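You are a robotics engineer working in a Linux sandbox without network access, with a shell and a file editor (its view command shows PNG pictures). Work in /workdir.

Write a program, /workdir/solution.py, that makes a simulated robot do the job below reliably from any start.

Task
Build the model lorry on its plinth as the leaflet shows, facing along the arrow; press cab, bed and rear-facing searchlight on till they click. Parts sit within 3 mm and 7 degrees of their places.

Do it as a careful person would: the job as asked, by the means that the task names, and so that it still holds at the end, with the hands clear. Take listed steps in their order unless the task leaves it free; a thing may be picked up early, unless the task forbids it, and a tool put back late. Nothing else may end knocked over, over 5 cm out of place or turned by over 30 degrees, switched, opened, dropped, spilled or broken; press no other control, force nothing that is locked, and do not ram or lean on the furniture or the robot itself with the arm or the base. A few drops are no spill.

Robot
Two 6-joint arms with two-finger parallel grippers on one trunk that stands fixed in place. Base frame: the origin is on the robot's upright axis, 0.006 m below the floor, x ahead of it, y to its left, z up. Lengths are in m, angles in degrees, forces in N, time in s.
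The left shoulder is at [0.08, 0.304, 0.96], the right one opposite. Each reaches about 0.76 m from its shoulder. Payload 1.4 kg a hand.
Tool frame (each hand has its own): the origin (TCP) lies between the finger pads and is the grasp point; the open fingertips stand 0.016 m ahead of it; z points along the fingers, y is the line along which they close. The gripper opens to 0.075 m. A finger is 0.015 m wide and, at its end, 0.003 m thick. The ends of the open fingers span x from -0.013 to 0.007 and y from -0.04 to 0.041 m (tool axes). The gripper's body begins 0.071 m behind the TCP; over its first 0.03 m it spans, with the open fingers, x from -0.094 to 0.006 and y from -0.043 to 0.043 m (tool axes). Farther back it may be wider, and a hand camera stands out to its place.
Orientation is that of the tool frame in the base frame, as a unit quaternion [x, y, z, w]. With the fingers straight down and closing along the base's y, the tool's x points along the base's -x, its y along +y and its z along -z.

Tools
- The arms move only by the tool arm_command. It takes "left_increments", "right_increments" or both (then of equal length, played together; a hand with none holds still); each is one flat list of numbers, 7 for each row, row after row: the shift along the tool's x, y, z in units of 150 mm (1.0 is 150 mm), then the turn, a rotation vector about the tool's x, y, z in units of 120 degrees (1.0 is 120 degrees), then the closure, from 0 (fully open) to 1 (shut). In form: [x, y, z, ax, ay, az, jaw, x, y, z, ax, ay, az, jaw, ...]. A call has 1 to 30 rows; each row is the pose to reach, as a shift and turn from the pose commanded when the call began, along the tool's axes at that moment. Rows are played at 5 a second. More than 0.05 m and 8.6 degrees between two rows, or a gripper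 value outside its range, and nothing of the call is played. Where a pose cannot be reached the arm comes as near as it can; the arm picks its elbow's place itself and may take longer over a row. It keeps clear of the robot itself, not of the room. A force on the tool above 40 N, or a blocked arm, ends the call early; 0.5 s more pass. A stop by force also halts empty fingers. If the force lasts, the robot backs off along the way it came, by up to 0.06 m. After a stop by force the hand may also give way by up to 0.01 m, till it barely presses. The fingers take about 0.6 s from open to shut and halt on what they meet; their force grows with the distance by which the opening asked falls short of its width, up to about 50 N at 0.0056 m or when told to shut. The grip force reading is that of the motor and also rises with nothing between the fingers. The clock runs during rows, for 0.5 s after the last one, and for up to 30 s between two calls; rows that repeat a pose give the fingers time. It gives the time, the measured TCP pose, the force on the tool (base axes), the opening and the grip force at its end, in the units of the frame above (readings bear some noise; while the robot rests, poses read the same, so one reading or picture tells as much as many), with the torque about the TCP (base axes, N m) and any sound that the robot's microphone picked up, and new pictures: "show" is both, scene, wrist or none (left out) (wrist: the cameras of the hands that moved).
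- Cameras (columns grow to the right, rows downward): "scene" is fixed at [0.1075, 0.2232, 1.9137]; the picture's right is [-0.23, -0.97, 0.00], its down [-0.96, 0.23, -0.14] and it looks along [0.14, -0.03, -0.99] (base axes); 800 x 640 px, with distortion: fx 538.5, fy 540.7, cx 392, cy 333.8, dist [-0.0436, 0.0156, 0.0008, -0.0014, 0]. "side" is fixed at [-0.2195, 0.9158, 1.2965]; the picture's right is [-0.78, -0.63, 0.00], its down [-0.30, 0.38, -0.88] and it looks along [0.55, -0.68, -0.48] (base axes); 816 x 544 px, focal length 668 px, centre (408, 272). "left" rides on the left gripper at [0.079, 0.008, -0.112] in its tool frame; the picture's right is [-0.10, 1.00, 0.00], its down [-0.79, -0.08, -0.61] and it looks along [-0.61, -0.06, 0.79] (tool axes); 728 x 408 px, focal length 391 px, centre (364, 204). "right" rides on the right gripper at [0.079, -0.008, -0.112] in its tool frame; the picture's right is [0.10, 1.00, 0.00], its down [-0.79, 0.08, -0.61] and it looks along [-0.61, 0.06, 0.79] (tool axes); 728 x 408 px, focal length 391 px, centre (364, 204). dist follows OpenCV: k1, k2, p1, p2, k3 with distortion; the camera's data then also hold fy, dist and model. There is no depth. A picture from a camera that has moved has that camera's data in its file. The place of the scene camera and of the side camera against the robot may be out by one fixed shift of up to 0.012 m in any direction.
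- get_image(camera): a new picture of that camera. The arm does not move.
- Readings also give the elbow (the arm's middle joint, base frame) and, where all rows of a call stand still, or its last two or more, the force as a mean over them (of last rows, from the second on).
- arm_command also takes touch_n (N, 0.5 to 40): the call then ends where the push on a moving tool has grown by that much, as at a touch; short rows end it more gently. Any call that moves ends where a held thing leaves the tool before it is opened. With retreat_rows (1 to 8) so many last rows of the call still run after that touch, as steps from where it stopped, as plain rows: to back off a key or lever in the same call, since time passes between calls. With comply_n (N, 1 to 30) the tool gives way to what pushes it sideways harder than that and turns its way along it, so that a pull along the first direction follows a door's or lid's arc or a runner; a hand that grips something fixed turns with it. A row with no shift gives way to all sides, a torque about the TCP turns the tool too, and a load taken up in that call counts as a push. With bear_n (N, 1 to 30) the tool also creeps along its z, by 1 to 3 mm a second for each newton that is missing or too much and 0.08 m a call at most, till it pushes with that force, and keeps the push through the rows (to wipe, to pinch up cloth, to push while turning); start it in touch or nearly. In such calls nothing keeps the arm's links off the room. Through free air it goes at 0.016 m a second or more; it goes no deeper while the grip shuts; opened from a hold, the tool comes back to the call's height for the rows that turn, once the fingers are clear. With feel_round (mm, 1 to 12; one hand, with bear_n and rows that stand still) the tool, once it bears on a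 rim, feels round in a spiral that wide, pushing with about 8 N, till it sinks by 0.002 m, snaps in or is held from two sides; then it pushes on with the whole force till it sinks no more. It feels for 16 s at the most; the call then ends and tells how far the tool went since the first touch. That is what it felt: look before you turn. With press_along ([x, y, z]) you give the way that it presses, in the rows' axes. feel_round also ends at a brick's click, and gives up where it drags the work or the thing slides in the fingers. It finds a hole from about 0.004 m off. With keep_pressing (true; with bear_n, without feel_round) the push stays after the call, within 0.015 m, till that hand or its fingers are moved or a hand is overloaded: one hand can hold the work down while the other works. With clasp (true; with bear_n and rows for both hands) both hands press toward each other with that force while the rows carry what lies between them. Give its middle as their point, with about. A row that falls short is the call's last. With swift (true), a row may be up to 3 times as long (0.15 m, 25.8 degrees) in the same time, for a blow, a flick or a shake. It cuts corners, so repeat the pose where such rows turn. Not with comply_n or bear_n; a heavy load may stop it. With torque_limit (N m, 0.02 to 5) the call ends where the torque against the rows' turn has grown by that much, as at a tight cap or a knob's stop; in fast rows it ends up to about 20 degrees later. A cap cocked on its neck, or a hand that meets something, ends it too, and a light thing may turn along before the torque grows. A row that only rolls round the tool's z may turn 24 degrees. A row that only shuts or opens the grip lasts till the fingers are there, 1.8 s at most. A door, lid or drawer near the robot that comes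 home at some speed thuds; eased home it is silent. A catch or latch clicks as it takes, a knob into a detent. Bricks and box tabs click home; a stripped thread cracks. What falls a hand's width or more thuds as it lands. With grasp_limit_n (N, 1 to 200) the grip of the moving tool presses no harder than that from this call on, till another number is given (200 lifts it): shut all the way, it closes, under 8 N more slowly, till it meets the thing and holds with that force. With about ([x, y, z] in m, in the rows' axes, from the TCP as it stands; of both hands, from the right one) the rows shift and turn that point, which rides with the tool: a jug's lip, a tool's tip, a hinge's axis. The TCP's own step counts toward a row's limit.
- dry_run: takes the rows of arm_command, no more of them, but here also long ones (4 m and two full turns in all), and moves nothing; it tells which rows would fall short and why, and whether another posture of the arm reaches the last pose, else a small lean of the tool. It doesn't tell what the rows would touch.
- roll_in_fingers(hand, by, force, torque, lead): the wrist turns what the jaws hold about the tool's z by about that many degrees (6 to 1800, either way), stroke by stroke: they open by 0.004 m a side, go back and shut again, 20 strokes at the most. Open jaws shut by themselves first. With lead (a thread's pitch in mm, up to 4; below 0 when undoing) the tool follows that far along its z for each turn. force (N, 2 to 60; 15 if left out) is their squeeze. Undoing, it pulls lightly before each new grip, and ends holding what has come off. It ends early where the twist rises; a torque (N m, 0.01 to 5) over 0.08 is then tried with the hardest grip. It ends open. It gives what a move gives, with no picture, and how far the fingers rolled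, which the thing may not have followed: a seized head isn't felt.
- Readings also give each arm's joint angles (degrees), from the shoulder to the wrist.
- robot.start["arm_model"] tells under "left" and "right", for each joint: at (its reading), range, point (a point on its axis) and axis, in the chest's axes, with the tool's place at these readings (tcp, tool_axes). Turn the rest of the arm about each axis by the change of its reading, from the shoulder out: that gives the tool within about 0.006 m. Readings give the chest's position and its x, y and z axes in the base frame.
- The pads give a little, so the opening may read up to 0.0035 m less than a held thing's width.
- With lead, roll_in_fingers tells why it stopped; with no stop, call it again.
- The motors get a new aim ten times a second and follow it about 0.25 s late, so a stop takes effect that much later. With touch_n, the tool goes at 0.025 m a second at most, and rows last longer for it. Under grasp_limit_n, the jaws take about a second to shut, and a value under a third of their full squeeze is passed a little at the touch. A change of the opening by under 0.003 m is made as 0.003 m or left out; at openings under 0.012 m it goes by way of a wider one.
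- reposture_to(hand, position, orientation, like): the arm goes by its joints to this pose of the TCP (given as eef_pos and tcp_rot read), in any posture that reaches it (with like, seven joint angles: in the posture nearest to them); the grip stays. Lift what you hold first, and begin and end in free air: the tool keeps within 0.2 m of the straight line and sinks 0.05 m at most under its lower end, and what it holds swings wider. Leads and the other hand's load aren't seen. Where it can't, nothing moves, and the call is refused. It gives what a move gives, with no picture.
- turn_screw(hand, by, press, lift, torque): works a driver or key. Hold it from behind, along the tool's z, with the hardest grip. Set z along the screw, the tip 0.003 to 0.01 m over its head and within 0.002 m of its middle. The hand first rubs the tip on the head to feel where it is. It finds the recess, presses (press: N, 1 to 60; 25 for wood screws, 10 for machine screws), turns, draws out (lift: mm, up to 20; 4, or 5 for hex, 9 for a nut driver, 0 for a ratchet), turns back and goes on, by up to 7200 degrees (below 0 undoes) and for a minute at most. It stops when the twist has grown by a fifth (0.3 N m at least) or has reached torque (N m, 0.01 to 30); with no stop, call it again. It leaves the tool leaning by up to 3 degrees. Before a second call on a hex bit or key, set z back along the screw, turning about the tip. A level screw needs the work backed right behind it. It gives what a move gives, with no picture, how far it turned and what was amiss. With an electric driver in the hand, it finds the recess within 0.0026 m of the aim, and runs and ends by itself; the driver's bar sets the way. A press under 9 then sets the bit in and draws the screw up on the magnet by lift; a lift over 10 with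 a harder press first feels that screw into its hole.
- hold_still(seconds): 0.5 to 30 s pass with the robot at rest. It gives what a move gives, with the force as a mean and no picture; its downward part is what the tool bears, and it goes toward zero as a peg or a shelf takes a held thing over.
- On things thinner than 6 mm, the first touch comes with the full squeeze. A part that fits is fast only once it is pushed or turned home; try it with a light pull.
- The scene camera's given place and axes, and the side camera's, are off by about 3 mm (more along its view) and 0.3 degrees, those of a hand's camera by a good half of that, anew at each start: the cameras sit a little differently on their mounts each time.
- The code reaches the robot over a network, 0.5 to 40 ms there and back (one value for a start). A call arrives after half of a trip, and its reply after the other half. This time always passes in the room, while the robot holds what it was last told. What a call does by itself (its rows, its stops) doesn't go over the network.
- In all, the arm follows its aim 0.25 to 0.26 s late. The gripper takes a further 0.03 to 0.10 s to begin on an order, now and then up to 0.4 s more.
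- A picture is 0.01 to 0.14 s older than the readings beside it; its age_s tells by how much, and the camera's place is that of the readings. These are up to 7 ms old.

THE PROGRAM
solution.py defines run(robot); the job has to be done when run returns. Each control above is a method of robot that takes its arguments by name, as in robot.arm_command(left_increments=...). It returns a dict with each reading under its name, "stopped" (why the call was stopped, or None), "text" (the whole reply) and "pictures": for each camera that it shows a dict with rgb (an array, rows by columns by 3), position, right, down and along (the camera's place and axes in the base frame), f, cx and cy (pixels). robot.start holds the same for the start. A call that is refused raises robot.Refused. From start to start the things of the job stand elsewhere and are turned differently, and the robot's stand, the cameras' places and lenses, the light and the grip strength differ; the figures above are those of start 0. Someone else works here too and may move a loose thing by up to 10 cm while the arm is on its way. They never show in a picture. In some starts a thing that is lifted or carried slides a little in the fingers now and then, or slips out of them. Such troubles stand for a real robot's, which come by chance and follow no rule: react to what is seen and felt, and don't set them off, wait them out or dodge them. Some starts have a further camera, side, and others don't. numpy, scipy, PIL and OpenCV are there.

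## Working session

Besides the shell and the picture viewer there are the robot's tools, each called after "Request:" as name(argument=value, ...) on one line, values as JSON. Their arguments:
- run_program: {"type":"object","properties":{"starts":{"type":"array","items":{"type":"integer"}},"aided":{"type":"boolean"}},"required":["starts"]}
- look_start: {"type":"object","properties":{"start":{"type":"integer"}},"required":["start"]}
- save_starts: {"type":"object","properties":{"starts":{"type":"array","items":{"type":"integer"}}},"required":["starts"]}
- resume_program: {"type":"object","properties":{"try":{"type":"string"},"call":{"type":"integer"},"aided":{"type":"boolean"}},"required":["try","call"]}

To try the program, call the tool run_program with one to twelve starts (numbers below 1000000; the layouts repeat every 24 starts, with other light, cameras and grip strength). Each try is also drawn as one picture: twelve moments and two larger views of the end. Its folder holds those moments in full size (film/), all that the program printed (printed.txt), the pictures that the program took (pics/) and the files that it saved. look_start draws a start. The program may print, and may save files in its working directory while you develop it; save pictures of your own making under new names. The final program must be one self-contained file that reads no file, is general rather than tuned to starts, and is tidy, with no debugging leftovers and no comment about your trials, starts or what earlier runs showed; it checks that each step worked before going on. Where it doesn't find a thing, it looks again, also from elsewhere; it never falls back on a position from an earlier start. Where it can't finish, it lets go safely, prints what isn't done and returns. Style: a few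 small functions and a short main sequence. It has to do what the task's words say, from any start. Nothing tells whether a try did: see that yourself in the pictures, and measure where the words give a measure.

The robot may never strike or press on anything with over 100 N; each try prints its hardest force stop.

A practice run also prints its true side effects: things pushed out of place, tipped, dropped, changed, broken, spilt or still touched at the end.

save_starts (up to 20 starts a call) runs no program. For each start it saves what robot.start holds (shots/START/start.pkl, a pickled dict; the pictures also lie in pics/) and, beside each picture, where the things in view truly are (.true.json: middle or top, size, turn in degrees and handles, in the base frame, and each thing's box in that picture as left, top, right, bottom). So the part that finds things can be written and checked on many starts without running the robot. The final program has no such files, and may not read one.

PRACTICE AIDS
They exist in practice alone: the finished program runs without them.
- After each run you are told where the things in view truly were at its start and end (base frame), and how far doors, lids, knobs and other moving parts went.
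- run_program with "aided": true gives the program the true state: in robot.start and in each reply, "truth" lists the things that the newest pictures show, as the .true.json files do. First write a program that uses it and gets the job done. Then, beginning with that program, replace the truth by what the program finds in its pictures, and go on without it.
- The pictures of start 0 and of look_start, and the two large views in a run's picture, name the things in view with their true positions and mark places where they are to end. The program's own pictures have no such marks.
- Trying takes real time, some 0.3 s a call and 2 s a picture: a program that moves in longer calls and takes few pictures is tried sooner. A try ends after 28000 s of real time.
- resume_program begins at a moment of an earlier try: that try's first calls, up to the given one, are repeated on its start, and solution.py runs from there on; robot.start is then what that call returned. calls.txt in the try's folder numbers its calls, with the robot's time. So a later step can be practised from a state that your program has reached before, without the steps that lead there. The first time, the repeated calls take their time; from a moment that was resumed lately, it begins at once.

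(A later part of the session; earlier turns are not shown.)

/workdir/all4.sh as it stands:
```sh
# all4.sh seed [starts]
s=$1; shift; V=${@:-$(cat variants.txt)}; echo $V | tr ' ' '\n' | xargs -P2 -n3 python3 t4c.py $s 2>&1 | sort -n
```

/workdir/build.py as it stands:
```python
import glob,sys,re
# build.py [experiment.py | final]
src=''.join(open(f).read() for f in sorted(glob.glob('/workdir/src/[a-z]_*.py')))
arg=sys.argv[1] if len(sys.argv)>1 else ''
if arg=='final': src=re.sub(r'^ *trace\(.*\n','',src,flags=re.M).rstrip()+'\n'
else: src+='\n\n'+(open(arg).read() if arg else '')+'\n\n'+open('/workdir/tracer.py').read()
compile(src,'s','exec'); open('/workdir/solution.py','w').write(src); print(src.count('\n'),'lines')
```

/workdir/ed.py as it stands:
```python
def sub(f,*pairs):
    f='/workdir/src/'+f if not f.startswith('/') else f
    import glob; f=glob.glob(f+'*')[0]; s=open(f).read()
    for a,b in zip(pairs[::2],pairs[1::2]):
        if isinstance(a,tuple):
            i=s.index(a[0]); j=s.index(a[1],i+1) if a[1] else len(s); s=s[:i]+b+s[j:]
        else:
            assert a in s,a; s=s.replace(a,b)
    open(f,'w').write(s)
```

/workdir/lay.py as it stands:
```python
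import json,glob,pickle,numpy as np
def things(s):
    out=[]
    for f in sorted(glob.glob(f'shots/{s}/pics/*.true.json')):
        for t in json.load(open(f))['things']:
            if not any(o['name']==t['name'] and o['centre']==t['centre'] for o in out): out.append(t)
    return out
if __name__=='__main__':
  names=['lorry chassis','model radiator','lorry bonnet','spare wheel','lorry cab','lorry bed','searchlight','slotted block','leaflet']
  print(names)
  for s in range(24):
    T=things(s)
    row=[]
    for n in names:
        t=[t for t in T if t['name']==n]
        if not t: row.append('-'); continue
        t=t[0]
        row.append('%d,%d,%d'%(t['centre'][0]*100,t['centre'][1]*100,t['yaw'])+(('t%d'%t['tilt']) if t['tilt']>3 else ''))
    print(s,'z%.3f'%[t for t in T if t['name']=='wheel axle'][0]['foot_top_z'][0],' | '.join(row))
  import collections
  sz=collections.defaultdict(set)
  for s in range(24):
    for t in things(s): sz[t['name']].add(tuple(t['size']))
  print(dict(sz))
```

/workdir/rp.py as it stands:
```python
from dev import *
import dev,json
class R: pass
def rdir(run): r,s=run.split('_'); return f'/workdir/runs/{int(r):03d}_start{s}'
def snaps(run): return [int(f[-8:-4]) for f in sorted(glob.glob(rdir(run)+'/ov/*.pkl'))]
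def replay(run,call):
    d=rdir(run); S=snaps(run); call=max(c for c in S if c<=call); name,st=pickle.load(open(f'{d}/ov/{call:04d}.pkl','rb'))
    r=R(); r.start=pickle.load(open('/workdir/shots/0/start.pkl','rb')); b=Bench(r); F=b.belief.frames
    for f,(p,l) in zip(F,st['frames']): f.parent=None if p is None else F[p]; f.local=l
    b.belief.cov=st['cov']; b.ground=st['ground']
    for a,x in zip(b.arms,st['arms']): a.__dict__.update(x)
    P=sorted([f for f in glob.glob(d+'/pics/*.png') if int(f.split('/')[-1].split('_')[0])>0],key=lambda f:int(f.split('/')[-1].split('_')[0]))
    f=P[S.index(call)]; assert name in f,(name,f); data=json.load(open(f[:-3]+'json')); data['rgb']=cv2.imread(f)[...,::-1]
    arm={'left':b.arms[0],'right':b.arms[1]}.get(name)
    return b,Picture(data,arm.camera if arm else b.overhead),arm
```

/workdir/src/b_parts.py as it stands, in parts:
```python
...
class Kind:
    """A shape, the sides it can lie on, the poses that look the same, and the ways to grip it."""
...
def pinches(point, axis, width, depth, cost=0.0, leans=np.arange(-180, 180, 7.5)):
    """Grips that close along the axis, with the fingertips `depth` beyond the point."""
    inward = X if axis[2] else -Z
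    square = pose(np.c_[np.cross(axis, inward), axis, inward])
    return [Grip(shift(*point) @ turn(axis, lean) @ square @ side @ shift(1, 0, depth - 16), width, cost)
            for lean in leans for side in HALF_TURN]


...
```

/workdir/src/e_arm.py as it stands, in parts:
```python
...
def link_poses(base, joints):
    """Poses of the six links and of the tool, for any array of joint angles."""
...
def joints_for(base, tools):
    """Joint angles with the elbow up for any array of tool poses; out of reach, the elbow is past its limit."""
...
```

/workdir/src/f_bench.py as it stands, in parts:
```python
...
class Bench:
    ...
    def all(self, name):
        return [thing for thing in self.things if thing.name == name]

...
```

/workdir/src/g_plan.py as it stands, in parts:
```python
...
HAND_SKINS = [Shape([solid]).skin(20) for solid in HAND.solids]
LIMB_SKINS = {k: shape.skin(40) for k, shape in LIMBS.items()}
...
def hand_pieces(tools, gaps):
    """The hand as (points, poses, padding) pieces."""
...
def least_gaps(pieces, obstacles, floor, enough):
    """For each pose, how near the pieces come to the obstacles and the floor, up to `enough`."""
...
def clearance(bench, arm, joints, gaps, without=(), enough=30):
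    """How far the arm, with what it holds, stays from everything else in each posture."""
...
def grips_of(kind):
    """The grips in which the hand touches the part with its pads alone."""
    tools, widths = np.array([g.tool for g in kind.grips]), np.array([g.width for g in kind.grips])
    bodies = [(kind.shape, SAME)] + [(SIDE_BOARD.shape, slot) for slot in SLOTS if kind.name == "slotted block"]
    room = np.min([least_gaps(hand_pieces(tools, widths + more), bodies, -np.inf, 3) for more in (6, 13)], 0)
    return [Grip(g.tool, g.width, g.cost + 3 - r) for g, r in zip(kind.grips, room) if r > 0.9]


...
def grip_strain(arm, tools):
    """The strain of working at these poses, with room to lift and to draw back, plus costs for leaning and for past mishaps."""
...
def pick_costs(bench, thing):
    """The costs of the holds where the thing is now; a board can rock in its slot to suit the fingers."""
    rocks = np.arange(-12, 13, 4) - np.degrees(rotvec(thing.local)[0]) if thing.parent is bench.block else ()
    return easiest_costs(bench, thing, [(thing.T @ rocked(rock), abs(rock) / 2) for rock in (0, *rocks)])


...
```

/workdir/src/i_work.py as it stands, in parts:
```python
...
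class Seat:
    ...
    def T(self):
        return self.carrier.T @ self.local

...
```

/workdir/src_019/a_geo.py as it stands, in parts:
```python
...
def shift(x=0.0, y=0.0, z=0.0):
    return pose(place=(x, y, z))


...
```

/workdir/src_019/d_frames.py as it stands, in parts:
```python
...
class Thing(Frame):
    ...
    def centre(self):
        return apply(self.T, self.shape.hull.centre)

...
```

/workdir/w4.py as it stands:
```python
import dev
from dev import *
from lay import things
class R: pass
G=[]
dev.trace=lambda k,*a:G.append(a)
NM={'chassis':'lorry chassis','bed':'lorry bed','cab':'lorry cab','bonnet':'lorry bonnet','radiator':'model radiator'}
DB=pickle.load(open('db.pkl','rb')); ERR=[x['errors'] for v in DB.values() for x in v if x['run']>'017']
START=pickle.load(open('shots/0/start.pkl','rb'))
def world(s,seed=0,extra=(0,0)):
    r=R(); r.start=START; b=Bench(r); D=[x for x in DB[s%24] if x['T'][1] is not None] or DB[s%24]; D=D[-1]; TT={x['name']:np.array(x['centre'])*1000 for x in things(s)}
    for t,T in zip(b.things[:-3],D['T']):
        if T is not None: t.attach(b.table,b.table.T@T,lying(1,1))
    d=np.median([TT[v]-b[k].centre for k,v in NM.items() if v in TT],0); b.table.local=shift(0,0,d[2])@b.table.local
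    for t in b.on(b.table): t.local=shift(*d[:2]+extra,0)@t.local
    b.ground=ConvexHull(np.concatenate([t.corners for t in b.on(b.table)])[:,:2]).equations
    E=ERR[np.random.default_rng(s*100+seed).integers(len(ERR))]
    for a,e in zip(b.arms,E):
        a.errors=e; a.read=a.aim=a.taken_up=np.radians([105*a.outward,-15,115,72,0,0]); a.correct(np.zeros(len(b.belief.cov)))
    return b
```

```bash
cd /workdir && cat src/h_look.py src/f_bench.py; grep -n "def grip_costs" -A 16 src/g_plan.py
```

```text
# ---------------------------------------------------------------- moving about and looking

def travel(bench, arm, joints, margin=18):
    """Moves to a posture by a clear way, gently with a load, and with a detour where the robot keeps farther from itself."""
    if np.abs(joints - arm.joints).max() < 0.01:
        return None
    for first_attempt in (0, 6, 12, 18):
        with contextlib.suppress(Barred):
            return arm.follow(paced(route(bench, arm, joints, margin, first_attempt), 0.025 if bench.on(arm) else 0.08))
    raise Trouble(f"the {arm.side} arm would not get there")


def park(bench, arm, swing=105, margin=25):
    joints = np.radians([swing * arm.outward, -15, 115, 72, 0, 0])
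    if np.abs(joints - arm.joints).max() > 0.1:
        travel(bench, arm, joints, margin)


def survey(bench):
    """Checks from overhead that the loose things are still in their places, and finds those that are not."""
    first = bench.ground is None
    for arm in bench.arms:
        park(bench, arm, margin=50 if first else 25)
    picture = bench.snap()
    for thing in bench.things[0 if first else 3:]:
        if not thing.parent:
            bench.find(picture, thing, thing.kind.rests if thing.astray else [thing.rest], 0.15)
    for thing in bench.things[3:]:
        if bench.on_table(thing):
            score = Search(picture, *bench.group(thing)).climb(thing.T, lying(4, 3), 60)[1]
            if score < 0.1:
                trace("gone", thing.name, score)
                bench.find(picture, thing, [thing.rest], 0.16 + max(score, 0))


def look_at(bench, points, distance, margin=20, without=()):
    """Takes a picture of the points with the nearer hand's camera; returns that arm and the picture."""
    arm = min(bench.arms, key=lambda arm: norm(arm.base - points.mean(0)))
    park(bench, bench.other(arm))
    arm.open_to(WIDEST)
    unlike = [joints_for(arm.base, T) for T in arm.mishaps]
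    postures = viewpoints(bench, arm, points, distance, lambda ahead: 6 * np.abs(ahead[:, 2] + 0.8), margin, without, unlike)
    if not len(postures):
        raise Trouble("no hand gets a view")
    travel(bench, arm, postures[0], margin)
    return arm, bench.snap(arm)


def hunt(bench, thing):
    """Looks for a lost thing with the hands' cameras, from where it was last known outward."""
    spots = np.array(list(itertools.product(range(280, 800, 190), range(-570, 600, 190), [1])))
    spots = sorted(spots[(bench.ground @ spots.T).max(0) < 90, :2], key=lambda spot: norm(spot - thing.centre[:2]))
    for spot in spots:
        with contextlib.suppress(Trouble):
            _, picture = look_at(bench, np.array([[*spot, bench.table.T[2, 3]]]), 300, 75)
            if bench.find(picture, thing, thing.kind.rests, 0.3, spot, 130):
                return
    raise Trouble(f"the {thing.name} is not to be found")


def recognise(bench, picture, thing):
    """Whether a thing shows at its place or, pushed or fallen over, near it."""
    if not bench.on_table(thing) and not thing.astray:
        return bench.see(picture, thing)
    before, centre = thing.T, thing.centre
    for rests, least, reach in (([thing.rest], 0.3, 30), (thing.kind.rests, 0.17, 70))[thing.astray:]:
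        if bench.find(picture, thing, rests, least, centre, reach):
            unmoved = max(apart(before, thing.like(before))) < 13
            if bench.see(picture, thing, {thing: FALL_DOUBT if thing.astray else PLACE_DOUBT}, 0.3 if unmoved else 0.42):
                return True
    return False


def see_boards(bench, picture):
    """Measures the boards in the block, which stand upright or lean to one side; returns those that show."""
    for board_ in bench.on(bench.block):
        board_.attach(bench.block, bench.block.T @ bench.slots[board_], SLOT_PLAY)
        (members, others), cov = bench.group(board_), bench.belief.relative(board_, picture.frame)[1]
        lean = max((0, -11, 11), key=lambda lean: Fit(picture, members, board_.T @ rocked(lean), cov, others).score)
        board_.local = board_.local @ rocked(lean)
    return [board_ for board_ in bench.on(bench.block) if bench.see(picture, board_)]


def inspect(bench, thing):
    """Measures a thing with a hand's camera, and returns that arm."""
    target = bench.block if thing.parent is bench.block else thing
    if not target.parent:
        hunt(bench, target)
    for _ in range(2):
        points = apply(target.T, skin_of(target.kind)[::4])
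        arm, picture = look_at(bench, points, 190 + target.shape.hull.radius / 2, without=[target])
        shown = [target] if recognise(bench, picture, target) else []
        shown += see_boards(bench, picture) if bench.block in shown else []
        if thing in shown:
            return arm
        arm.mishaps.append(arm.T)
    missing = thing if shown else target
    missing.missed_at.append(points.mean(0))
    if missing is target or len(missing.missed_at) > 1:
        missing.lose()
    raise Trouble(f"the {missing.name} is not where it was")


def blur(bench, picture, things, pivot):
    """How uncertain a picture would leave the poses of things against one another, as a step about the pivot."""
    cov = 0
    for thing in things:
        members, others = bench.group(thing)
        edges = Edges(picture, members, thing.T, others, 250)
        J = edges.motion @ lever(thing.T[:3, 3] - pivot)
        cov += np.linalg.inv((J.T * edges.worth ** 2) @ J + np.linalg.inv(spread(1.5, 0.5)))
    return cov


def post_watcher(bench, arm, tool, things, pivot):
    """Brings the other hand's camera to where it adds most to the arm's own view from a tool pose; returns who looks."""
    other = bench.other(arm)
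    with arm.imagined_at(tool, arm.gap):
        own = arm.lens.taken_from(arm.camera.T)
        known, ray = np.linalg.inv(blur(bench, own, things, pivot)), (pivot - own.eye) / norm(pivot - own.eye)
        postures = viewpoints(bench, other, apply(things[0].T, skin_of(things[0].kind)[::3]), 175 + things[0].shape.hull.radius / 2,
                              lambda ahead: 4 * np.abs(ahead[:, 2] + 0.55) + 3 * np.abs(ahead @ ray), 30, things[:1])[:20]
        views = [other.lens.taken_from(T @ other.camera.local) for T in link_poses(other.base, postures)[-1]]
        left = [np.linalg.inv(known + np.linalg.inv(blur(bench, view, things, pivot))).diagonal() @ (1, 1, 0.3, 0, 0, 900) * (1 + 0.05 * rank)
                for rank, view in enumerate(views)]
    for posture in postures[np.argsort(left)]:
        if clearance(bench, other, posture[None], WIDEST)[0] > 22:
            other.open_to(WIDEST)
            travel(bench, other, posture, 22)
            return [arm, other]
    return [arm]


def calibrate(bench, arm):
    """Learns the arm's errors by looking at the plinth in postures that differ from one another."""
    base, used = bench["plinth"], []
    for distance in (330, 280, 240, 240, 240, 280, 280, 280):
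        margin = 55 if len(used) < 2 else 30
        postures = viewpoints(bench, arm, apply(base.T, skin_of(base.kind)[::20] * (1, 1, 0)), distance,
                              lambda ahead: 3 * np.abs(ahead[:, 2] + 0.8), margin, unlike=used)
        travel(bench, arm, postures[0], margin)
        if bench.see(bench.snap(arm), base, {arm: 2 * ARM_DOUBT}, 0.65):
            used.append(arm.joints)
        if len(used) == 5:
            break
    trace("calibrated", arm.side, np.degrees(arm.errors[:6]), arm.errors[12:] * DEG, bench.table.T[2, 3], base.T[:3, 3])


def get_ready(bench):
    """Finds the things, and learns the errors of both arms."""
    survey(bench)
    if not bench["plinth"].parent:
        raise Trouble("the plinth is not to be found")
    corners = np.concatenate([thing.corners for thing in bench.on(bench.table)])
    bench.ground = ConvexHull(corners[:, :2]).equations
    for arm in bench.arms:
        calibrate(bench, arm)
        park(bench, arm)
    return True


# ---------------------------------------------------------------- the bench

MODEL_ERROR = spread(0.12, 0.08)
ARM_DOUBT = spread(4, 0.7)
PLACE_DOUBT = spread((4, 4, 2), (2, 2, 5))
FALL_DOUBT = spread(8, 8)
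SLOT_PLAY = spread((2, 0.4, 0.3), (2, 0.3, 0.7))


class Bench:
    """The robot and the things on its table."""

    def __init__(self, robot):
        self.robot, self.belief = robot, Belief()
        self.arms = [Arm(self.belief, robot, side) for side in ("left", "right")]
        self.overhead = Frame(self.belief, None, Picture(robot.start["pictures"]["scene"]).T, spread(7, 0.3))
        self.table = Frame(self.belief, None, shift(0, 0, 740), spread((0, 0, 12), 0))
        kinds = [plinth(), LEAFLET, bottle(), chassis(), bed(), block(), cab(), spare(), *[axle()] * 3, bonnet(),
                 radiator(), searchlight(), SIDE_BOARD, SIDE_BOARD, TAIL_BOARD]
        self.things = [Thing(self.belief, kind) for kind in kinds]
        self.ground, self.in_doubt = None, False
        self.block, self.slots = self["slotted block"], dict(zip(self.things[-3:], SLOTS))
        for board_, slot in self.slots.items():
            board_.attach(self.block, self.block.T @ slot, SLOT_PLAY)

    def all(self, name):
        return [thing for thing in self.things if thing.name == name]

    def __getitem__(self, name):
        return self.all(name)[0]

    def other(self, arm):
        return self.arms[arm is self.arms[0]]

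    def on(self, frame):
        return [thing for thing in self.things if thing.parent is frame]

    def on_table(self, thing):
        return thing.parent is self.table and thing.corners[:, 2].min() < self.table.T[2, 3] + 6

    def bodies(self, without=()):
        things = [(thing.shape, thing.T) for thing in self.things if thing.parent and thing not in without]
        return things + [(STAND, SAME)] + [body for arm in self.arms if arm not in without for body in arm.bodies()]

    def snap(self, arm=None):
        name = arm.side if arm else "scene"
        data = self.robot.get_image(camera=name)["pictures"][name]
        trace("snap", self, name)
        return Picture(data, arm.camera if arm else self.overhead)

    def group(self, thing, with_boards=True):
        """The shapes to look for, which include what rides on the chassis or in the block, and all other bodies."""
        riders = self.on(thing) if thing.name == "chassis" or (with_boards and thing is self.block) else []
        return [(thing.shape, SAME)] + [(t.shape, t.local) for t in riders], self.bodies([thing] + riders)

    def see(self, picture, thing, doubts=None, least=0.42):
        """Measures a thing near where it is expected, or as far off as the doubts in some frames allow.

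        Returns whether it is there, or None where too little of it would show.
        """
        (members, others), doubts = self.group(thing, False), doubts or {thing: PLACE_DOUBT}
        H, cov = self.belief.relative(thing, picture.frame)
        fit = Fit(picture, members, thing.T, cov + 4 * MODEL_ERROR, others)
        step = between(thing.T, fit.T)
        surprised = step @ fit.prior @ step > 18
        if fit.count >= 60 and (surprised or fit.score < 0.75):
            wide = cov + sum(H[:, frame.slot] @ doubt @ H[:, frame.slot].T for frame, doubt in doubts.items())
            other = Fit(picture, members, thing.T, wide + 4 * MODEL_ERROR, others)
            if other.score > max(fit.score + (-0.02 if surprised else 0.04 + 10 / fit.count), least + 15 / fit.count):
                fit, cov = other, wide
                for frame, doubt in doubts.items():
                    frame.loosen(doubt)
                trace("doubted")
        trace("see", picture, thing, fit, (members, others))
        if fit.count >= 30 and fit.score >= least:
            ray = 0.004 * np.r_[thing.centre - picture.eye, 0, 0, 0]
            noise = MODEL_ERROR + np.outer(ray, ray) + 0.003 * np.diag(cov.diagonal())
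            self.belief.absorb(H, fit.info, np.linalg.solve(fit.cov, between(thing.T, fit.T)), noise)
            return True
        return False if fit.count >= 60 else None

    def tops(self, spots, thing):
        """Spots of the table, raised to where a thing that falls there would land."""
        sky = spots.mean(0) + 20000 * Z
        reach = norm(spots - sky, axis=1)
        depth = cast(self.bodies([thing, *self.on(thing), *self.arms]), sky, (spots - sky) / reach[:, None])[0]
        return spots + np.maximum(reach - depth, 0)[:, None] * Z

    def find(self, picture, thing, rests, least, around=(500, 0), reach=(440, 800)):
        """Searches the table, or the part of it around a point, for a thing that lies in one of these ways."""
        search = (LeafletSearch if thing.kind is LEAFLET else Search)(picture, *self.group(thing))
        x, y = (np.arange(*both(half, middle), search.step) for half, middle in zip(np.ones(2) * reach, around))
        grid = np.stack(np.meshgrid(x, y, [self.table.T[2, 3]]), -1)
        spots = self.tops(grid.reshape(-1, 3), thing) if thing.astray else grid.reshape(-1, 3)
        possible = np.ones(len(spots), bool) if self.ground is None else (self.ground[:, :2] @ spots[:, :2].T + self.ground[:, 2:]).max(0) < 110
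        for spot in thing.missed_at[-2:] if picture.frame is self.overhead else ():
            possible &= norm((spots - spot)[:, :2], axis=1) > 30
        _, explained, visible = search.at(search.sight(spots + apply(rests[0], thing.shape.hull.centre)).reshape(3, len(grid), -1))
        spots = spots[possible & (visible & (explained < 0.85)).ravel() | (thing.kind is LEAFLET)]
        guesses = []
        for rest in rests if len(spots) else ():
            rough = [search.climb(T, lying(search.step, 9), 100) for T in search.sweep(rest, spots, 12)]
            guesses += [search.polish(T) for T, _ in sorted(rough, key=lambda guess: -guess[1])[:5 if rest is thing.rest else 2]]
        taken = [other.T for other in self.all(thing.name) if other.parent and other is not thing]
        guesses = [(T, score) for T, score in guesses if all(norm((T - other)[:2, 3]) > 15 for other in taken)]
        T, score = max(guesses, key=lambda guess: guess[1], default=(SAME, 0))
        trace("find", picture, thing, T, score, guesses)
        if thing is self.block and self.ground is not None and apart(T, thing.T)[1] > 90:
            unturned, rival = search.polish(T @ turn(Z, 180))
            T = unturned if rival > score - 0.04 else T
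        if score >= least:
            thing.attach(self.table, T, lying(200, 20))
            H, _ = self.belief.relative(thing, picture.frame)
            self.belief.absorb(H, np.linalg.inv(spread((2, 2, 300), (30, 30, 3))), np.zeros(6), MODEL_ERROR)
        return score >= least


93:def grip_costs(bench, thing, places, holds):
94-    """For each (arm, grip), the least cost of holding the thing at one of these places, and which place that is."""
95-    costs = np.full((len(holds), len(places)), np.inf)
96-    for arm in bench.arms:
97-        rows = np.array([k for k, hold in enumerate(holds) if hold[0] is arm], int)
98-        if len(rows):
99-            tools = places @ np.array([holds[k][1].tool for k in rows])[:, None]
100-            cost = grip_strain(arm, tools)
101-            some = np.isfinite(cost) & (cost <= cost.min(1, keepdims=True) + 4)
102-            shut, opened = np.array([(holds[k][1].width, holds[k][1].opening) for k in rows])[np.nonzero(some)[0]].T
103-            room = np.min([clearance(bench, arm, joints_for(arm.base, tools[some] @ shift(0, 0, -back)), gaps, [thing, *bench.arms], 15)
104-                           for back, gaps in ((0, shut), (0, opened), (25, opened))], 0)
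105-            cost[some] += np.where(room > 0.9, 8 / np.maximum(room, 0.9), np.inf)
106-            costs[rows] = np.where(some, cost, np.inf) + [[holds[k][1].cost] for k in rows]
107-    return costs.min(1), places[costs.argmin(1)]
108-
109-
```

```bash
cd /workdir && python3 build.py && cat dev.py | head -30 && time timeout 560 bash all4.sh 0 $(seq 0 23) 45
```

```text
2234 lines
import os
os.environ['OPENBLAS_NUM_THREADS']='1'
import glob,pickle,sys,time
from mont import mont
for f in sorted(glob.glob('/workdir/src/[a-y]_*.py')): exec(compile(open(f).read(),f,'exec'))
np.set_printoptions(precision=2,suppress=True,linewidth=170)
def load(run): return pickle.load(open(sorted(glob.glob(f'/workdir/runs/{run}*/log.pkl'),key=len)[0],'rb'))
def overlay(p,bodies,others=(),scale=3,crop=True,flip=True,pad=25,size=None):
    pts,n,c=outline(p,list(bodies),list(others),most=1500); uv=p.project(pts)
    H,W=p.rgb.shape[:2]
    if crop and len(uv): x0,y0=np.maximum(uv.min(0)-pad,0).astype(int); x1,y1=np.minimum(uv.max(0)+pad,[W,H]).astype(int)
    else: x0,y0,x1,y1=0,0,W,H
    if size: scale=min(size[0]/(x1-x0),size[1]/(y1-y0))
    im=cv2.resize(np.clip(np.maximum(p.rgb[y0:y1,x0:x1,::-1],0)**.8*215,0,255).astype(np.uint8),None,fx=scale,fy=scale,interpolation=cv2.INTER_CUBIC)
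    for u,v in (uv-[x0,y0]+.5)*scale-.5: cv2.circle(im,(int(round(u*8)),int(round(v*8))),5,(0,0,255),-1,cv2.LINE_AA,3)
    return im[::-1,::-1].copy() if flip else im

def trace(*a): pass
0 14s sid 18r/50t3
1 17s cab 18rr/60
2 14s rad 16rl/8 cab 18rr/60
3 125s [slo 44 337/76] sea 18rl/15 slo 19r/45
4 16s axl 15l/41 cha 17lr/22 bon 15r/40 cab 17rr/60
5 14s 
6 115s rad 15rl/8 [slo 43 237/64] sea 18rl/15 slo 19r/46
7 127s cha 21lr/52 bon 25rl/37 rad 41rl*/45 cab 18rr/60 [slo 71 14/43] sid 26r/60t6 sea 21rr/60 slo 22r/46
8 16s rad 16rl/1 cab 23rr/60
9 14s spa 15l/32
10 97s cab 16rr/60 [slo 41 297/84] slo 19r/45
11 15s rad 16rl/8 sea 18r/52
12 106s cab 16rr/60 [slo 42 258/52] slo 18r/45
13 15s cab 26rr/60
14 16s rad 15rl/0 sea 17rl/8
15 16s [sea 29 341/99] cab 16rr/60
16 15s sea 19rr/45
17 17s rad 16rl/1 sea 18rr/45
18 20s [spa 21 299/52] rad 18rl/8 sea FAILinf,2
19 14s 
20 18s sea 20rr/38
21 15s axl FAILinf,2 cab 17rr/60 tai 18r/30
22 13s rad 22rr/52 sea 18rr/45
23 12s tai 15r/0
45 16s axl FAILinf,2 cab 15rr/60
real	7m36.523s
user	14m33.728s
sys	0m5.807s
```

```bash
cd /workdir && cat mkdb.py && cat > /tmp/x.py <<'E'
from w4 import *
for s in (21,18):
    b=world(s,0)
    print([x['run'] for x in DB[s]])
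    for t in b.things: print(t.name, t.parent is not None, t.centre.round(), t.T[:3,2].round(2))
    for t in (b.all('axle') if s==21 else [b['searchlight']]): print(pick_costs(b,t)[0].min())
    print([(x['name'],(np.array(x['centre'])*1000).round()) for x in things(s)])
E
python3 - < /tmp/x.py
```

```text
from rp import *
DB={}
for d in sorted(glob.glob('runs/0[12]*_start*/ov')):
    r,s=d[5:-3].split('_start'); s=int(s)
    if int(r)<14: continue
    try:
        c=next(int(l.split()[0]) for l in open(d[:-2]+'log.txt') if 'PLAN' in l or 'SHIFT' in l); b,p,a=replay(f'{r}_{s}',c)
    except Exception as e: print(d,repr(e)); continue
    DB.setdefault(s%24,[]).append(dict(run=f'{r}_{s}',z=b.table.T[2,3],T=[t.local if t.parent else None for t in b.things],names=[t.name for t in b.things],errors=[a.errors for a in b.arms]))
pickle.dump(DB,open('db.pkl','wb'))
for L in sorted(DB): print(L,[(x['run'],len(x['errors'][0]),*[n for n,T in zip(x['names'],x['T']) if T is None and 'bottle' not in n]) for x in DB[L][-2:]],end='; ')
['022_45', '023_45']
plinth True [532.  16. 749.] [0.01 0.   1.  ]
leaflet True [817.  49. 871.] [-0.86 -0.02  0.51]
paint bottle False [ 0.  0. 71.] [0. 0. 1.]
chassis True [420. 414. 759.] [-0.  0.  1.]
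bed True [ 404. -232.  766.] [0.01 0.   1.  ]
slotted block True [ 593. -207.  750.] [0.01 0.01 1.  ]
cab True [ 542. -422.  765.] [-0.88  0.48  0.08]
spare wheel True [412.  66. 748.] [ 0.01 -0.    1.  ]
axle True [589. 444. 762.] [-0.01  0.    1.  ]
axle True [619. 294. 762.] [-0.   -0.01  1.  ]
axle True [482. 161. 763.] [-0.  0.  1.]
bonnet True [346. 121. 759.] [-0.02  0.03  1.  ]
radiator True [357.  -2. 762.] [ 0.   -0.01  1.  ]
searchlight True [ 314. -371.  760.] [ 0.31 -0.94  0.13]
side board True [ 558. -201.  763.] [0.01 0.01 1.  ]
side board True [ 593. -206.  763.] [0.01 0.01 1.  ]
tail board True [ 629. -212.  763.] [0.01 0.01 1.  ]
3.089163711673463
3.0169784623780274
inf
[('wheel axle', array([620., 295., 762.])), ('wheel axle', array([483., 162., 762.])), ('wheel axle', array([590., 446., 762.])), ('lorry chassis', array([420., 416., 759.])), ('model radiator', array([357.,  -2., 761.])), ('lorry bonnet', array([346., 121., 759.])), ('spare wheel', array([413.,  66., 748.])), ('side board', array([ 558., -202.,  763.])), ('side board', array([ 594., -208.,  763.])), ('tail board', array([ 630., -213.,  763.])), ('lorry cab', array([ 543., -424.,  765.])), ('lorry bed', array([ 404., -233.,  766.])), ('searchlight', array([ 313., -375.,  759.]))]
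['015_18', '019_42']
plinth True [503. -29. 747.] [0. 0. 1.]
leaflet True [783. -54. 867.] [-0.85  0.08  0.51]
paint bottle True [ 747. -607.  808.] [ 0.03 -0.02  1.  ]
chassis True [423. 115. 755.] [-0.02  0.01  1.  ]
bed True [ 309. -200.  762.] [0.01 0.   1.  ]
slotted block True [ 554. -311.  746.] [-0.01  0.02  1.  ]
cab True [ 339. -347.  760.] [-0.61 -0.79  0.04]
spare wheel True [633.  26. 745.] [ 0.01 -0.    1.  ]
axle True [633. 181. 759.] [-0.01  0.01  1.  ]
axle True [563. 282. 759.] [-0.01  0.    1.  ]
axle True [598. 428. 759.] [ 0.01 -0.    1.  ]
bonnet True [295.  19. 756.] [ 0.01 -0.    1.  ]
radiator True [ 564. -178.  758.] [0.02 0.03 1.  ]
searchlight True [708.  -2. 757.] [-0.19 -0.97  0.12]
side board True [ 519. -302.  759.] [-0.01  0.02  1.  ]
side board True [ 553. -310.  760.] [-0.01  0.02  1.  ]
tail board True [ 588. -319.  760.] [-0.01  0.02  1.  ]
inf
[('wheel axle', array([631., 179., 758.])), ('wheel axle', array([561., 279., 758.])), ('wheel axle', array([595., 424., 758.])), ('lorry chassis', array([422., 114., 755.])), ('model radiator', array([ 564., -176.,  757.])), ('lorry bonnet', array([297.,  17., 755.])), ('spare wheel', array([631.,  26., 744.])), ('side board', array([ 518., -300.,  759.])), ('side board', array([ 553., -308.,  759.])), ('tail board', array([ 588., -317.,  759.])), ('lorry cab', array([ 340., -345.,  761.])), ('lorry bed', array([ 309., -200.,  762.])), ('searchlight', array([296., -53., 755.])), ('slotted block', array([ 553., -308.,  746.]))]
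```

```bash
cd /workdir && cat > /tmp/x.py <<'E'
from w4 import *
b=world(21,0); t=b.all('axle')[2]
print(t.T.round(2), b['plinth'].T.round(2))
for arm in b.arms:
  for g in grips_of(t.kind):
    tools=t.T@t.kind.twins@g.tool; c=grip_strain(arm,tools); k=np.argsort(c)[:3]
    print(arm.side,g.width,g.opening,c[k],[clearance(b,arm,joints_for(arm.base,tools[k]@shift(0,0,-back)),gp,[t,*b.arms],15) for back,gp in ((0,g.width),(0,g.opening),(25,g.opening))])
E
python3 - < /tmp/x.py; ls runs | grep -E "start(21|45)$"
```

```text
[[ -0.4   -0.92  -0.   482.21]
 [  0.92  -0.4    0.   160.73]
 [ -0.    -0.     1.   762.67]
 [  0.     0.     0.     1.  ]] [[  0.08  -1.     0.01 532.11]
 [  1.     0.08   0.    16.24]
 [ -0.     0.01   1.   753.52]
 [  0.     0.     0.     1.  ]]
left 12 25 [3.76 3.76 3.97] [array([-12.17, -15.39, -18.73]), array([-12.17, -15.39, -18.73]), array([ 3.9 ,  0.73, -2.39])]
left 12 25 [2.65 2.69 2.83] [array([-3.53, -3.07, -2.59]), array([-3.81, -5.79, -1.43]), array([15. , 12.9, 15. ])]
left 12 25 [1.8  1.88 1.95] [array([-4.21, -3.43, -2.95]), array([-4.18, -6.14, -1.79]), array([15., 15., 15.])]
left 12 25 [1.2  1.32 1.42] [array([-4.17, -2.92, -4.14]), array([-4.14, -1.76, -6.12]), array([15., 15., 15.])]
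left 12 25 [0.97 0.97 1.28] [array([-3.73, -2.48, -4.41]), array([-3.7 , -1.32, -5.69]), array([15., 15., 15.])]
left 12 25 [1.   1.08 1.24] [array([-1.66, -2.84, -0.1 ]), array([-0.5 , -2.86,  1.95]), array([15., 15., 15.])]
left 12 25 [1.43 1.53 1.99] [array([-1.86, -0.19, -0.71]), array([-0.69,  1.87,  2.59]), array([15., 15., 15.])]
right 12 25 [3.73 3.74 3.94] [array([-15.39, -12.17,  -9.16]), array([-15.39, -12.17,  -9.16]), array([0.73, 3.9 , 5.82])]
right 12 25 [2.96 3.09 3.19] [array([-3.07, -4.21, -3.53]), array([-5.79, -5.88, -3.81]), array([12.9 , 10.52, 15.  ])]
right 12 25 [2.97 3.09 3.65] [array([-4.27, -3.09, -2.33]), array([-5.84, -4.45, -6.11]), array([12.56,  9.98,  6.84])]
right 12 25 [4.83 5.49 5.73] [array([-2.24, -2.  , -6.45]), array([-5.15, -6.  , -6.45]), array([4.5 , 7.84, 1.3 ])]
right 12 25 [inf inf inf] [array([-1.78, -4.84, -4.63]), array([-2.93, -4.21, -4.84]), array([9.97, 7.67, 2.73])]
right 12 25 [inf inf inf] [array([-4.32, -1.72, -1.56]), array([-4.25, -2.87, -3.8 ]), array([ 7.52,  8.36, 13.61])]
right 12 25 [inf inf inf] [array([-0.28, -1.33, -6.94]), array([-0.3 , -2.48, -6.57]), array([15.  , -0.27, -6.03])]
022_start45
023_start45
```

Request:
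look_start(start=45)

```text
time: 0.0
left_eef_pos: [0.3387, 0.2022, 0.9484]
left_tcp_rot: [0.002, 1.0, -0.002, -0.001]
left_wrist_force: [0.6, 0.2, 0.5]
left_torque: [0.0, 0.0, 0.0]
left_finger_gap: 0.075
left_grip_force: 0.1
left_joint angles: [16.8, 14.6, 0.0, 95.3, 70.1, 89.8, 16.5]
left_elbow: [0.1431, 0.275, 1.2149]
right_eef_pos: [0.2952, -0.4128, 0.9882]
right_tcp_rot: [0.005, 1.0, -0.001, -0.004]
right_wrist_force: [0.8, -0.2, 0.1]
right_torque: [0.0, 0.03, -0.02]
right_finger_gap: 0.075
right_grip_force: 0.1
right_joint angles: [-22.0, 6.7, 0.0, 95.8, 78.0, 90.3, -21.3]
right_elbow: [0.107, -0.3191, 1.222]
chest position: [0.0002, -0.0001, 0.96]
chest axes: [[1.0, 0.0003, 0.0], [-0.0003, 1.0, 0.0], [0.0, 0.0, 1.0]]
pictures: runs/029_start45/pics/000_scene.png, runs/029_start45/pics/000_right.png, runs/029_start45/pics/000_left.png, runs/029_start45/pics/000_side.png
```

```bash
cd /workdir && python3 - <<'E'
import cv2
a=cv2.imread('runs/029_start45/pics/000_left.png'); b=cv2.imread('runs/029_start45/pics/000_scene.png')
b=cv2.resize(b[120:324,280:644],None,fx=2,fy=2,interpolation=cv2.INTER_CUBIC)
import numpy as np
cv2.imwrite('/tmp/v.png',np.vstack([a,b]))
E
grep -nE "PLAN|plan|TROUBLE|PLACED|gripped" runs/023_start45/log.txt | head -40 | cut -c1-220
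```

```text
33:  60  171 PLAN axle 7.1 [('l', 12, 1)]
42:  70  181 gripped 11.3 12 [-2.5 -0.5  1.8  0.1  0.6 -0.8]
83: 103  222 PLACED axle [[True, True], [True, True]] lorry False [-0.8  0.5  0.1  0.3  0.3  0.1]
86: 113  238 PLAN axle 4.3 [('l', 12, 9)]
94: 122  245 gripped 11.0 12 [ 0.1  0.7  0.9  0.1  0.  -0. ]
124: 148  282 PLACED axle [[True, True], [True, True]] lorry False [-0.3  0.4 -0.   0.3 -0.1 -0.1]
127: 159  297 PLAN axle 4.1 [('l', 12, 9)]
140: 173  308 gripped 11.0 12 [ 0.9  0.8  1.1  0.7 -0.1  0.1]
143: 179  318 TROUBLE the held thing left the tool
151: 193  343 PLAN axle 4.5 [('l', 12, 9)]
161: 204  352 gripped 11.0 12 [ 0.1  0.1 -0.4 -0.7  0.4  0.1]
200: 236  394 PLACED axle [[True, True], [True, True]] lorry False [ 0.4  0.4 -0.1  0.2 -0.2  0. ]
203: 248  414 PLAN chassis 3.6 [('l', 50, 0)]
211: 257  423 gripped 49.7 50 [-0.5 -1.2 -0.3  0.2  0.1  0.1]
252: 292  490 PLACED chassis [[True, True], [True, True]] lorry False [-0.7  0.6  0.5 -0.2  0.1 -0.1]
255: 303  508 PLAN bonnet 4.5 [('l', 47, 8)]
263: 311  516 gripped 46.0 47 [ 0.2 -1.5  0.  -0.3  0.2 -0. ]
294: 339  566 PLACED bonnet [[True, True], [True, True]] lorry [-0.7  1.6  0.2] [ 0.   0.2  0.5 -0.1 -0.2 -0.2]
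297: 350  584 PLAN radiator 5.6 [('l', 62.2, 0)]
304: 357  591 gripped 60.5 62.2 [-0.4 -0.  -0.3 -0.2 -0.3 -0.2]
307: 363  601 TROUBLE the held thing left the tool
313: 376  625 PLAN radiator 6.3 [('l', 62.2, 7)]
325: 390  643 gripped 60.5 62.2 [-0.3  0.4 -0.6  0.1  0.3  0.1]
371: 424  693 PLACED radiator [[True, True], [True, True]] lorry [-0.2  1.5  0.5] [ 0.7  0.2 -0.7  0.6 -1.  -0.6]
374: 434  709 PLAN cab 15.4 [('r', 59, 3), ('r', 59, 26)]
383: 443  717 gripped 57.5 59 [-1.1  0.3 -0.1  0.   0.1  0.5]
398: 467  750 PLAN cab 7.9 [('r', 59, 60)]
407: 476  760 gripped 57.5 59 [ 0.   0.3  0.4 -0.1 -0.3 -0.1]
457: 519  836 PLACED cab [[True, True], [True, True]] lorry [0.1 1.2 0.2] [ 0.   0.1  0.1  0.1 -0.1  0.7]
460: 530  854 PLAN bed 5.1 [('r', 24, 15)]
469: 540  863 gripped 23.2 24 [-0.4  0.3  0.4  0.1  0.3 -0.1]
472: 546  873 TROUBLE the held thing left the tool
480: 561  906 PLAN bed 5.9 [('r', 24, 15)]
488: 570  919 gripped 23.2 24 [-0.   0.4  0.7 -0.5 -0.3  0.1]
531: 605  987 PLACED bed [[True, True], [True, True]] lorry [0.3 1.6 0. ] [-1.4 -0.1 -0.7  0.1 -0.2 -0.1]
534: 615 1005 PLAN spare wheel 6.2 [('l', 42, 0)]
542: 624 1014 gripped 40.5 42 [ 1.3 -0.2  0.3 -0.  -0.3 -0. ]
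574: 653 1082 PLACED spare wheel [[True, True], [True, True]] lorry [ 0.2  1.8 -0. ] [-0.5  0.8  1.  -0.6 -0.4 -0.4]
585: 674 1121 PLAN side board 6.6 [('r', 5, 20)]
599: 686 1132 gripped 4.1 5 [-0.  -0.7 -0.3  0.4  0.1 -0.1]
```

View /tmp/v.png

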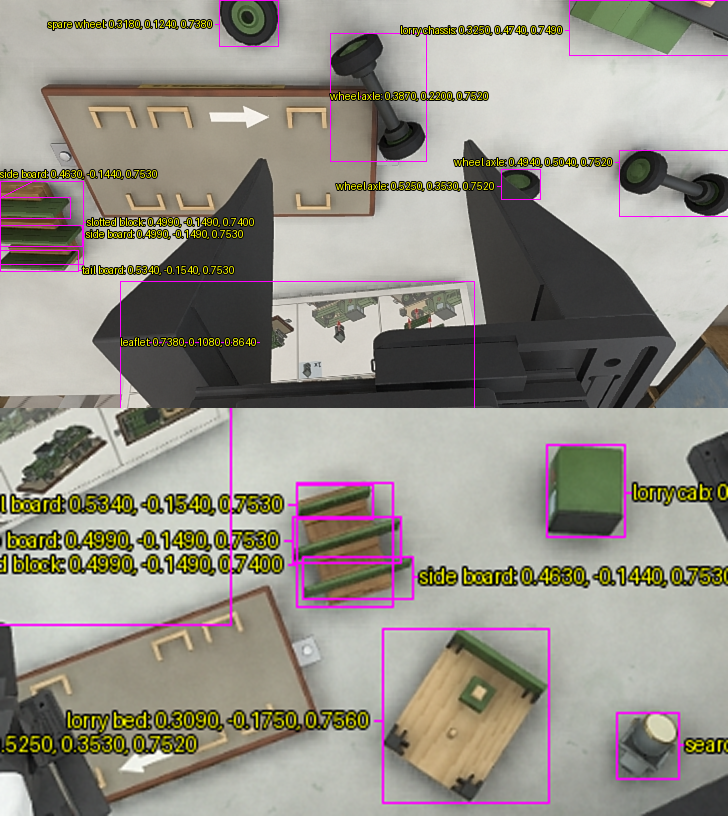

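```bash
cd /workdir && cat > /tmp/x.py <<'E'
from ed import sub
sub('b_','''    return Kind("axle", solids, (Z, Y), twins, pinches((0, 0, 0), X, 12, 12, leans=range(-50, 51, 10))[::2])''',
'''    grips = pinches((0, 0, 0), X, 12, 12, leans=range(-50, 51, 10)) + pinches((0, 0, 0), X, 12, 4.5, 4, range(-40, 41, 20))
    return Kind("axle", solids, (Z, Y), twins, grips[::2])''')
E
python3 - < /tmp/x.py; cat > /tmp/x.py <<'E'
from w4 import *
lean=lambda T:np.degrees(np.arccos(-T[2,2].clip(-1,1)))
def rep(s,name,seed=0,n=8):
    b=world(s,seed); t=b[name]; print(s,name,t.centre.round(),t.T[:3,:3].round(2).tolist())
    rows=[]
    for arm in b.arms:
      for g in t.kind.grips:
        for w in t.kind.twins:
            tool=(t.T@w@g.tool)[None]; c=grip_strain(arm,tool)[0]
            if np.isfinite(c): rows.append((min(clearance(b,arm,joints_for(arm.base,tool@shift(0,0,-back)),gp,[t,*b.arms],15)[0] for back,gp in ((0,g.width),(0,g.opening),(25,g.opening))),c,arm.side[0],g.width,lean(tool[0]),any(np.allclose(g.tool,h.tool) for h in grips_of(t.kind)),g.tool[:3,3].round()))
    for r in sorted(rows,key=lambda r:-r[0])[:n]: print('   %.1f %.1f %s %s %.0f %s %s'%r)
rep(133,'cab'); rep(1046,'slotted block'); rep(1018,'slotted block'); rep(1079,'slotted block')
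E
python3 - < /tmp/x.py
```

```text
133 cab [ 743. -245.  771.] [[-0.02, 0.99, -0.13], [-0.07, -0.13, -0.99], [-1.0, -0.01, 0.08]]
   -0.1 4.9 r 66.2 52 True [-18.  -8.  33.]
   -4.9 5.0 r 66.2 60 True [-17.  -8.  33.]
   -10.2 5.9 r 66.2 67 True [-16.  -9.  33.]
   -31.3 7.1 r 66.2 75 True [-14.  -9.  33.]
   -51.2 8.4 r 66.2 82 True [-13.  -9.  33.]
1046 slotted block [ 583. -119.  757.] [[-0.19, 0.98, -0.02], [-0.98, -0.19, 0.02], [0.01, 0.02, 1.0]]
   0.7 3.6 l 60 39 False [  0. -55.  19.]
   0.7 2.4 r 60 39 False [  0. -55.  19.]
   -0.8 1.9 r 60 31 False [  0. -53.  20.]
   -1.6 2.0 r 60 31 False [ 0. -6. 19.]
   -1.9 2.6 r 60 39 False [ 0. 36. 19.]
   -2.0 2.5 r 60 39 False [ 0. -7. 18.]
   -2.1 2.5 r 60 31 False [ 0. 38. 20.]
   -2.2 1.9 r 60 24 False [ 0. -5. 20.]
1018 slotted block [ 714. -248.  757.] [[0.36, 0.93, 0.01], [-0.93, 0.36, -0.01], [-0.01, -0.01, 1.0]]
   0.7 2.8 r 60 37 False [  0. -55.  19.]
   -2.2 3.1 r 60 45 True [  0. -56.  17.]
   -3.6 3.8 r 60 52 True [  0. -57.  16.]
   -4.4 4.4 r 60 45 False [ 0. -8. 17.]
   -6.2 4.1 r 60 52 False [ 0. -9. 16.]
   -14.2 4.9 r 60 60 False [ 0. -9. 15.]
   -14.6 4.7 r 60 60 True [  0. -58.  14.]
   -15.2 5.5 r 60 60 False [ 0. 33. 14.]
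1079 slotted block [ 743. -335.  756.] [[0.19, 0.98, -0.02], [-0.98, 0.19, -0.02], [-0.02, 0.02, 1.0]]
   -0.0 3.5 r 60 39 False [  0. -55.  19.]
   -3.5 4.6 r 60 54 False [ 0. -9. 16.]
   -6.5 3.4 r 60 46 True [  0. -56.  17.]
   -18.6 5.2 r 60 61 False [ 0. -9. 15.]
   -20.3 5.0 r 60 61 True [  0. -58.  14.]
   -23.5 4.0 r 60 54 True [  0. -57.  16.]
   -40.4 6.2 r 60 69 False [  0. -10.  14.]
   -40.7 6.8 r 60 69 False [ 0. 33. 13.]
```

```bash
cd /workdir && cat > why.py <<'E'
from w4 import *
lean=lambda T:np.degrees(np.arccos(-T[2,2].clip(-1,1)))
def why(b,arm,tool,gap,t):
    links=link_poses(arm.base,joints_for(arm.base,tool[None]))
    pieces=hand_pieces(links[-1],gap)+[(p,links[k],10) for k,p in LIMB_SKINS.items()]
    out=[]
    for i,p in enumerate(pieces):
        out.append((least_gaps([p],[],b.table.T[2,3],15)[0],i,'table'))
        for o in b.things:
            if o.parent and o is not t: out.append((least_gaps([p],[(o.shape,o.T)],-np.inf,15)[0],i,o.name))
    return ' '.join('%.1f:%d:%s'%o for o in sorted(out)[:3])
def rep(s,name,seed=0,n=8,b=None):
    b=b or world(s,seed); t=b[name] if isinstance(name,str) else name; print(s,t.name,t.centre.round(),t.T[:3,:3].round(2).tolist())
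    rows=[]
    for arm in b.arms:
      for g in grips_of(t.kind):
        for w in t.kind.twins:
            tool=(t.T@w@g.tool)[None]; c=grip_strain(arm,tool)[0]
            if np.isfinite(c):
                r,back,gp=min((clearance(b,arm,joints_for(arm.base,tool@shift(0,0,-back)),gp,[t,*b.arms],15)[0],back,gp) for back,gp in ((0,g.width),(0,g.opening),(25,g.opening)))
                rows.append((r,c,arm.side[0],g.width,lean(tool[0]),back,gp,g.tool[:3,3].round(),arm,tool[0]@shift(0,0,-back)))
    for r in sorted(rows,key=lambda r:-r[0])[:n]: print('   %.1f %.1f %s %s %.0f %s %s %s'%r[:8],why(b,r[8],r[9],r[6],t))
E
cat > /tmp/x.py <<'E'
from why import *
print(len(HAND_SKINS))
rep(133,'cab',n=2); rep(1046,'slotted block',n=3); rep(1018,'slotted block',n=2); rep(1079,'slotted block',n=2)
E
python3 - < /tmp/x.py; grep -n "FINGERS\b" -B12 -A12 src/e_arm.py | head -70
```

```text
4
133 cab [ 743. -245.  771.] [[-0.02, 0.99, -0.13], [-0.07, -0.13, -0.99], [-1.0, -0.01, 0.08]]
   -0.1 4.9 r 66.2 52 0 66.2 [-18.  -8.  33.] -0.1:3:tail board 15.0:0:axle 15.0:0:axle
   -4.9 5.0 r 66.2 60 0 66.2 [-17.  -8.  33.] -4.9:3:slotted block -2.1:3:tail board 2.7:2:tail board
1046 slotted block [ 583. -119.  757.] [[-0.19, 0.98, -0.02], [-0.98, -0.19, 0.02], [0.01, 0.02, 1.0]]
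   -2.6 3.2 r 60 46 0 60 [  0. -56.  17.] -2.6:3:searchlight 0.9:4:table 1.0:4:side board
   -2.6 3.5 l 60 46 0 60 [  0. -56.  17.] -2.6:3:searchlight 0.9:4:table 1.0:4:side board
   -8.2 4.1 r 60 54 25 73 [  0. -57.  16.] -8.2:3:searchlight 4.3:2:searchlight 15.0:0:axle
1018 slotted block [ 714. -248.  757.] [[0.36, 0.93, 0.01], [-0.93, 0.36, -0.01], [-0.01, -0.01, 1.0]]
   -2.2 3.1 r 60 45 0 60 [  0. -56.  17.] -2.2:3:radiator 1.0:4:side board 1.0:6:side board
   -3.6 3.8 r 60 52 25 73 [  0. -57.  16.] -3.6:4:cab -0.2:5:cab 12.9:0:cab
1079 slotted block [ 743. -335.  756.] [[0.19, 0.98, -0.02], [-0.98, 0.19, -0.02], [-0.02, 0.02, 1.0]]
   -6.5 3.4 r 60 46 0 60 [  0. -56.  17.] -6.5:3:cab -2.0:4:bonnet -1.6:5:bonnet
   -20.3 5.0 r 60 61 0 60 [  0. -58.  14.] -20.3:3:table -9.8:5:bonnet -8.0:3:cab
2-
3-LIMITS = np.radians([[-148, -88, 14, -88, -88, -118], [148, 118, 175, 88, 88, 118]])
4-AXES = (2, 1, 1, 1, 0, 2)
5-LINKS = np.array([(0, 0, 0), (20, 0, 0), (0, 0, 264), (-60, 0, 245), (0, 0, 74), (0, 0, 0)], float)
6-TCP = np.array([44, 0, 166.4])
7-LINK_WEIGHTS = (14, 10, 4.5, 4, 7.5)
8-STIFFNESS = np.array([80, 80, 80, 10, 10, 10]) * 1000.0
9-BACKLASH = np.radians([0.14, 0.02, 0.02, 0.05, 0.05, 0.04])
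10-GIVE = np.array([0.05, 0.04, 0.04, 0.06, 0.06, 0.05])
11-FRICTION = np.radians([0.3, 1.5, 1.0, 0.7, 0.7, 0.65])
12-SCATTER = np.radians([0.1, 0.4, 0.25, 0.15, 0.15, 0.15])
13-FINGER_SECTIONS = [(16, (-7, 5), 3), (0, (-17, 6), 7), (-28, (-38, 7), 12), (-55, (-90, 8), 22), (-69, (-98, 8), 23)]
14:FINGERS = [Shape([Solid([(x, s * y, z) for z, xs, thick in ends for x in xs for y in (0, thick)], BLACK)
15-                  for ends in zip(FINGER_SECTIONS, FINGER_SECTIONS[1:])]) for s in (1, -1)]
16-HAND = Shape([box((-94, 8), both(48), (-84, -63), BLACK), lathe([(30, -197), (30, -84)], BLACK, shift(-44), 8),
17-              box((-20, 75), both(10), (-127, -118), BLACK),
18-              box(both(11), both(19), both(11), BLACK, shift(87.5, 0, -124) @ turn(Y, -38))])
19-LIMBS = {1: Shape([box(both(40), both(45), (-40, 304), WHITE)]),
20-         2: Shape([box((-98, -24), both(38), (-10, 280), WHITE), box((-98, 40), both(45), (-40, 70), BLACK)]),
21-         3: Shape([box((-85, 32), both(36), (-32, 106), BLACK)])}
22-STAND = Shape([box((-80, 158), both(445), (795, 862), BLACK), box((-85, 5), both(45), (862, 1500), BLACK)]
23-              + [box(both(42, 60), both(42, y), (862, 960), BLACK) for y in both(300)])
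24-TRUNK = Shape(STAND.solids + [box((18, 130), both(50, y), (960, 1100), BLACK) for y in both(300)])
25-
26-
27-def hand_bodies(tool, gap):
28:    return [(finger, tool @ shift(0, s * gap / 2)) for finger, s in zip(FINGERS, (1, -1))] + [(HAND, tool)]
29-
30-
31-def link_poses(base, joints):
32-    """Poses of the six links and of the tool, for any array of joint angles."""
33-    T, poses = shift(*base), []
34-    for k, axis in enumerate(AXES):
35-        step = np.tile(shift(*LINKS[k]), joints.shape[:-1] + (1, 1))
36-        a, b = (axis + 1) % 3, (axis + 2) % 3
37-        step[..., a, a] = step[..., b, b] = np.cos(joints[..., k])
38-        step[..., b, a], step[..., a, b] = np.sin(joints[..., k]), -np.sin(joints[..., k])
39-        T = T @ step
40-        poses.append(T)
```

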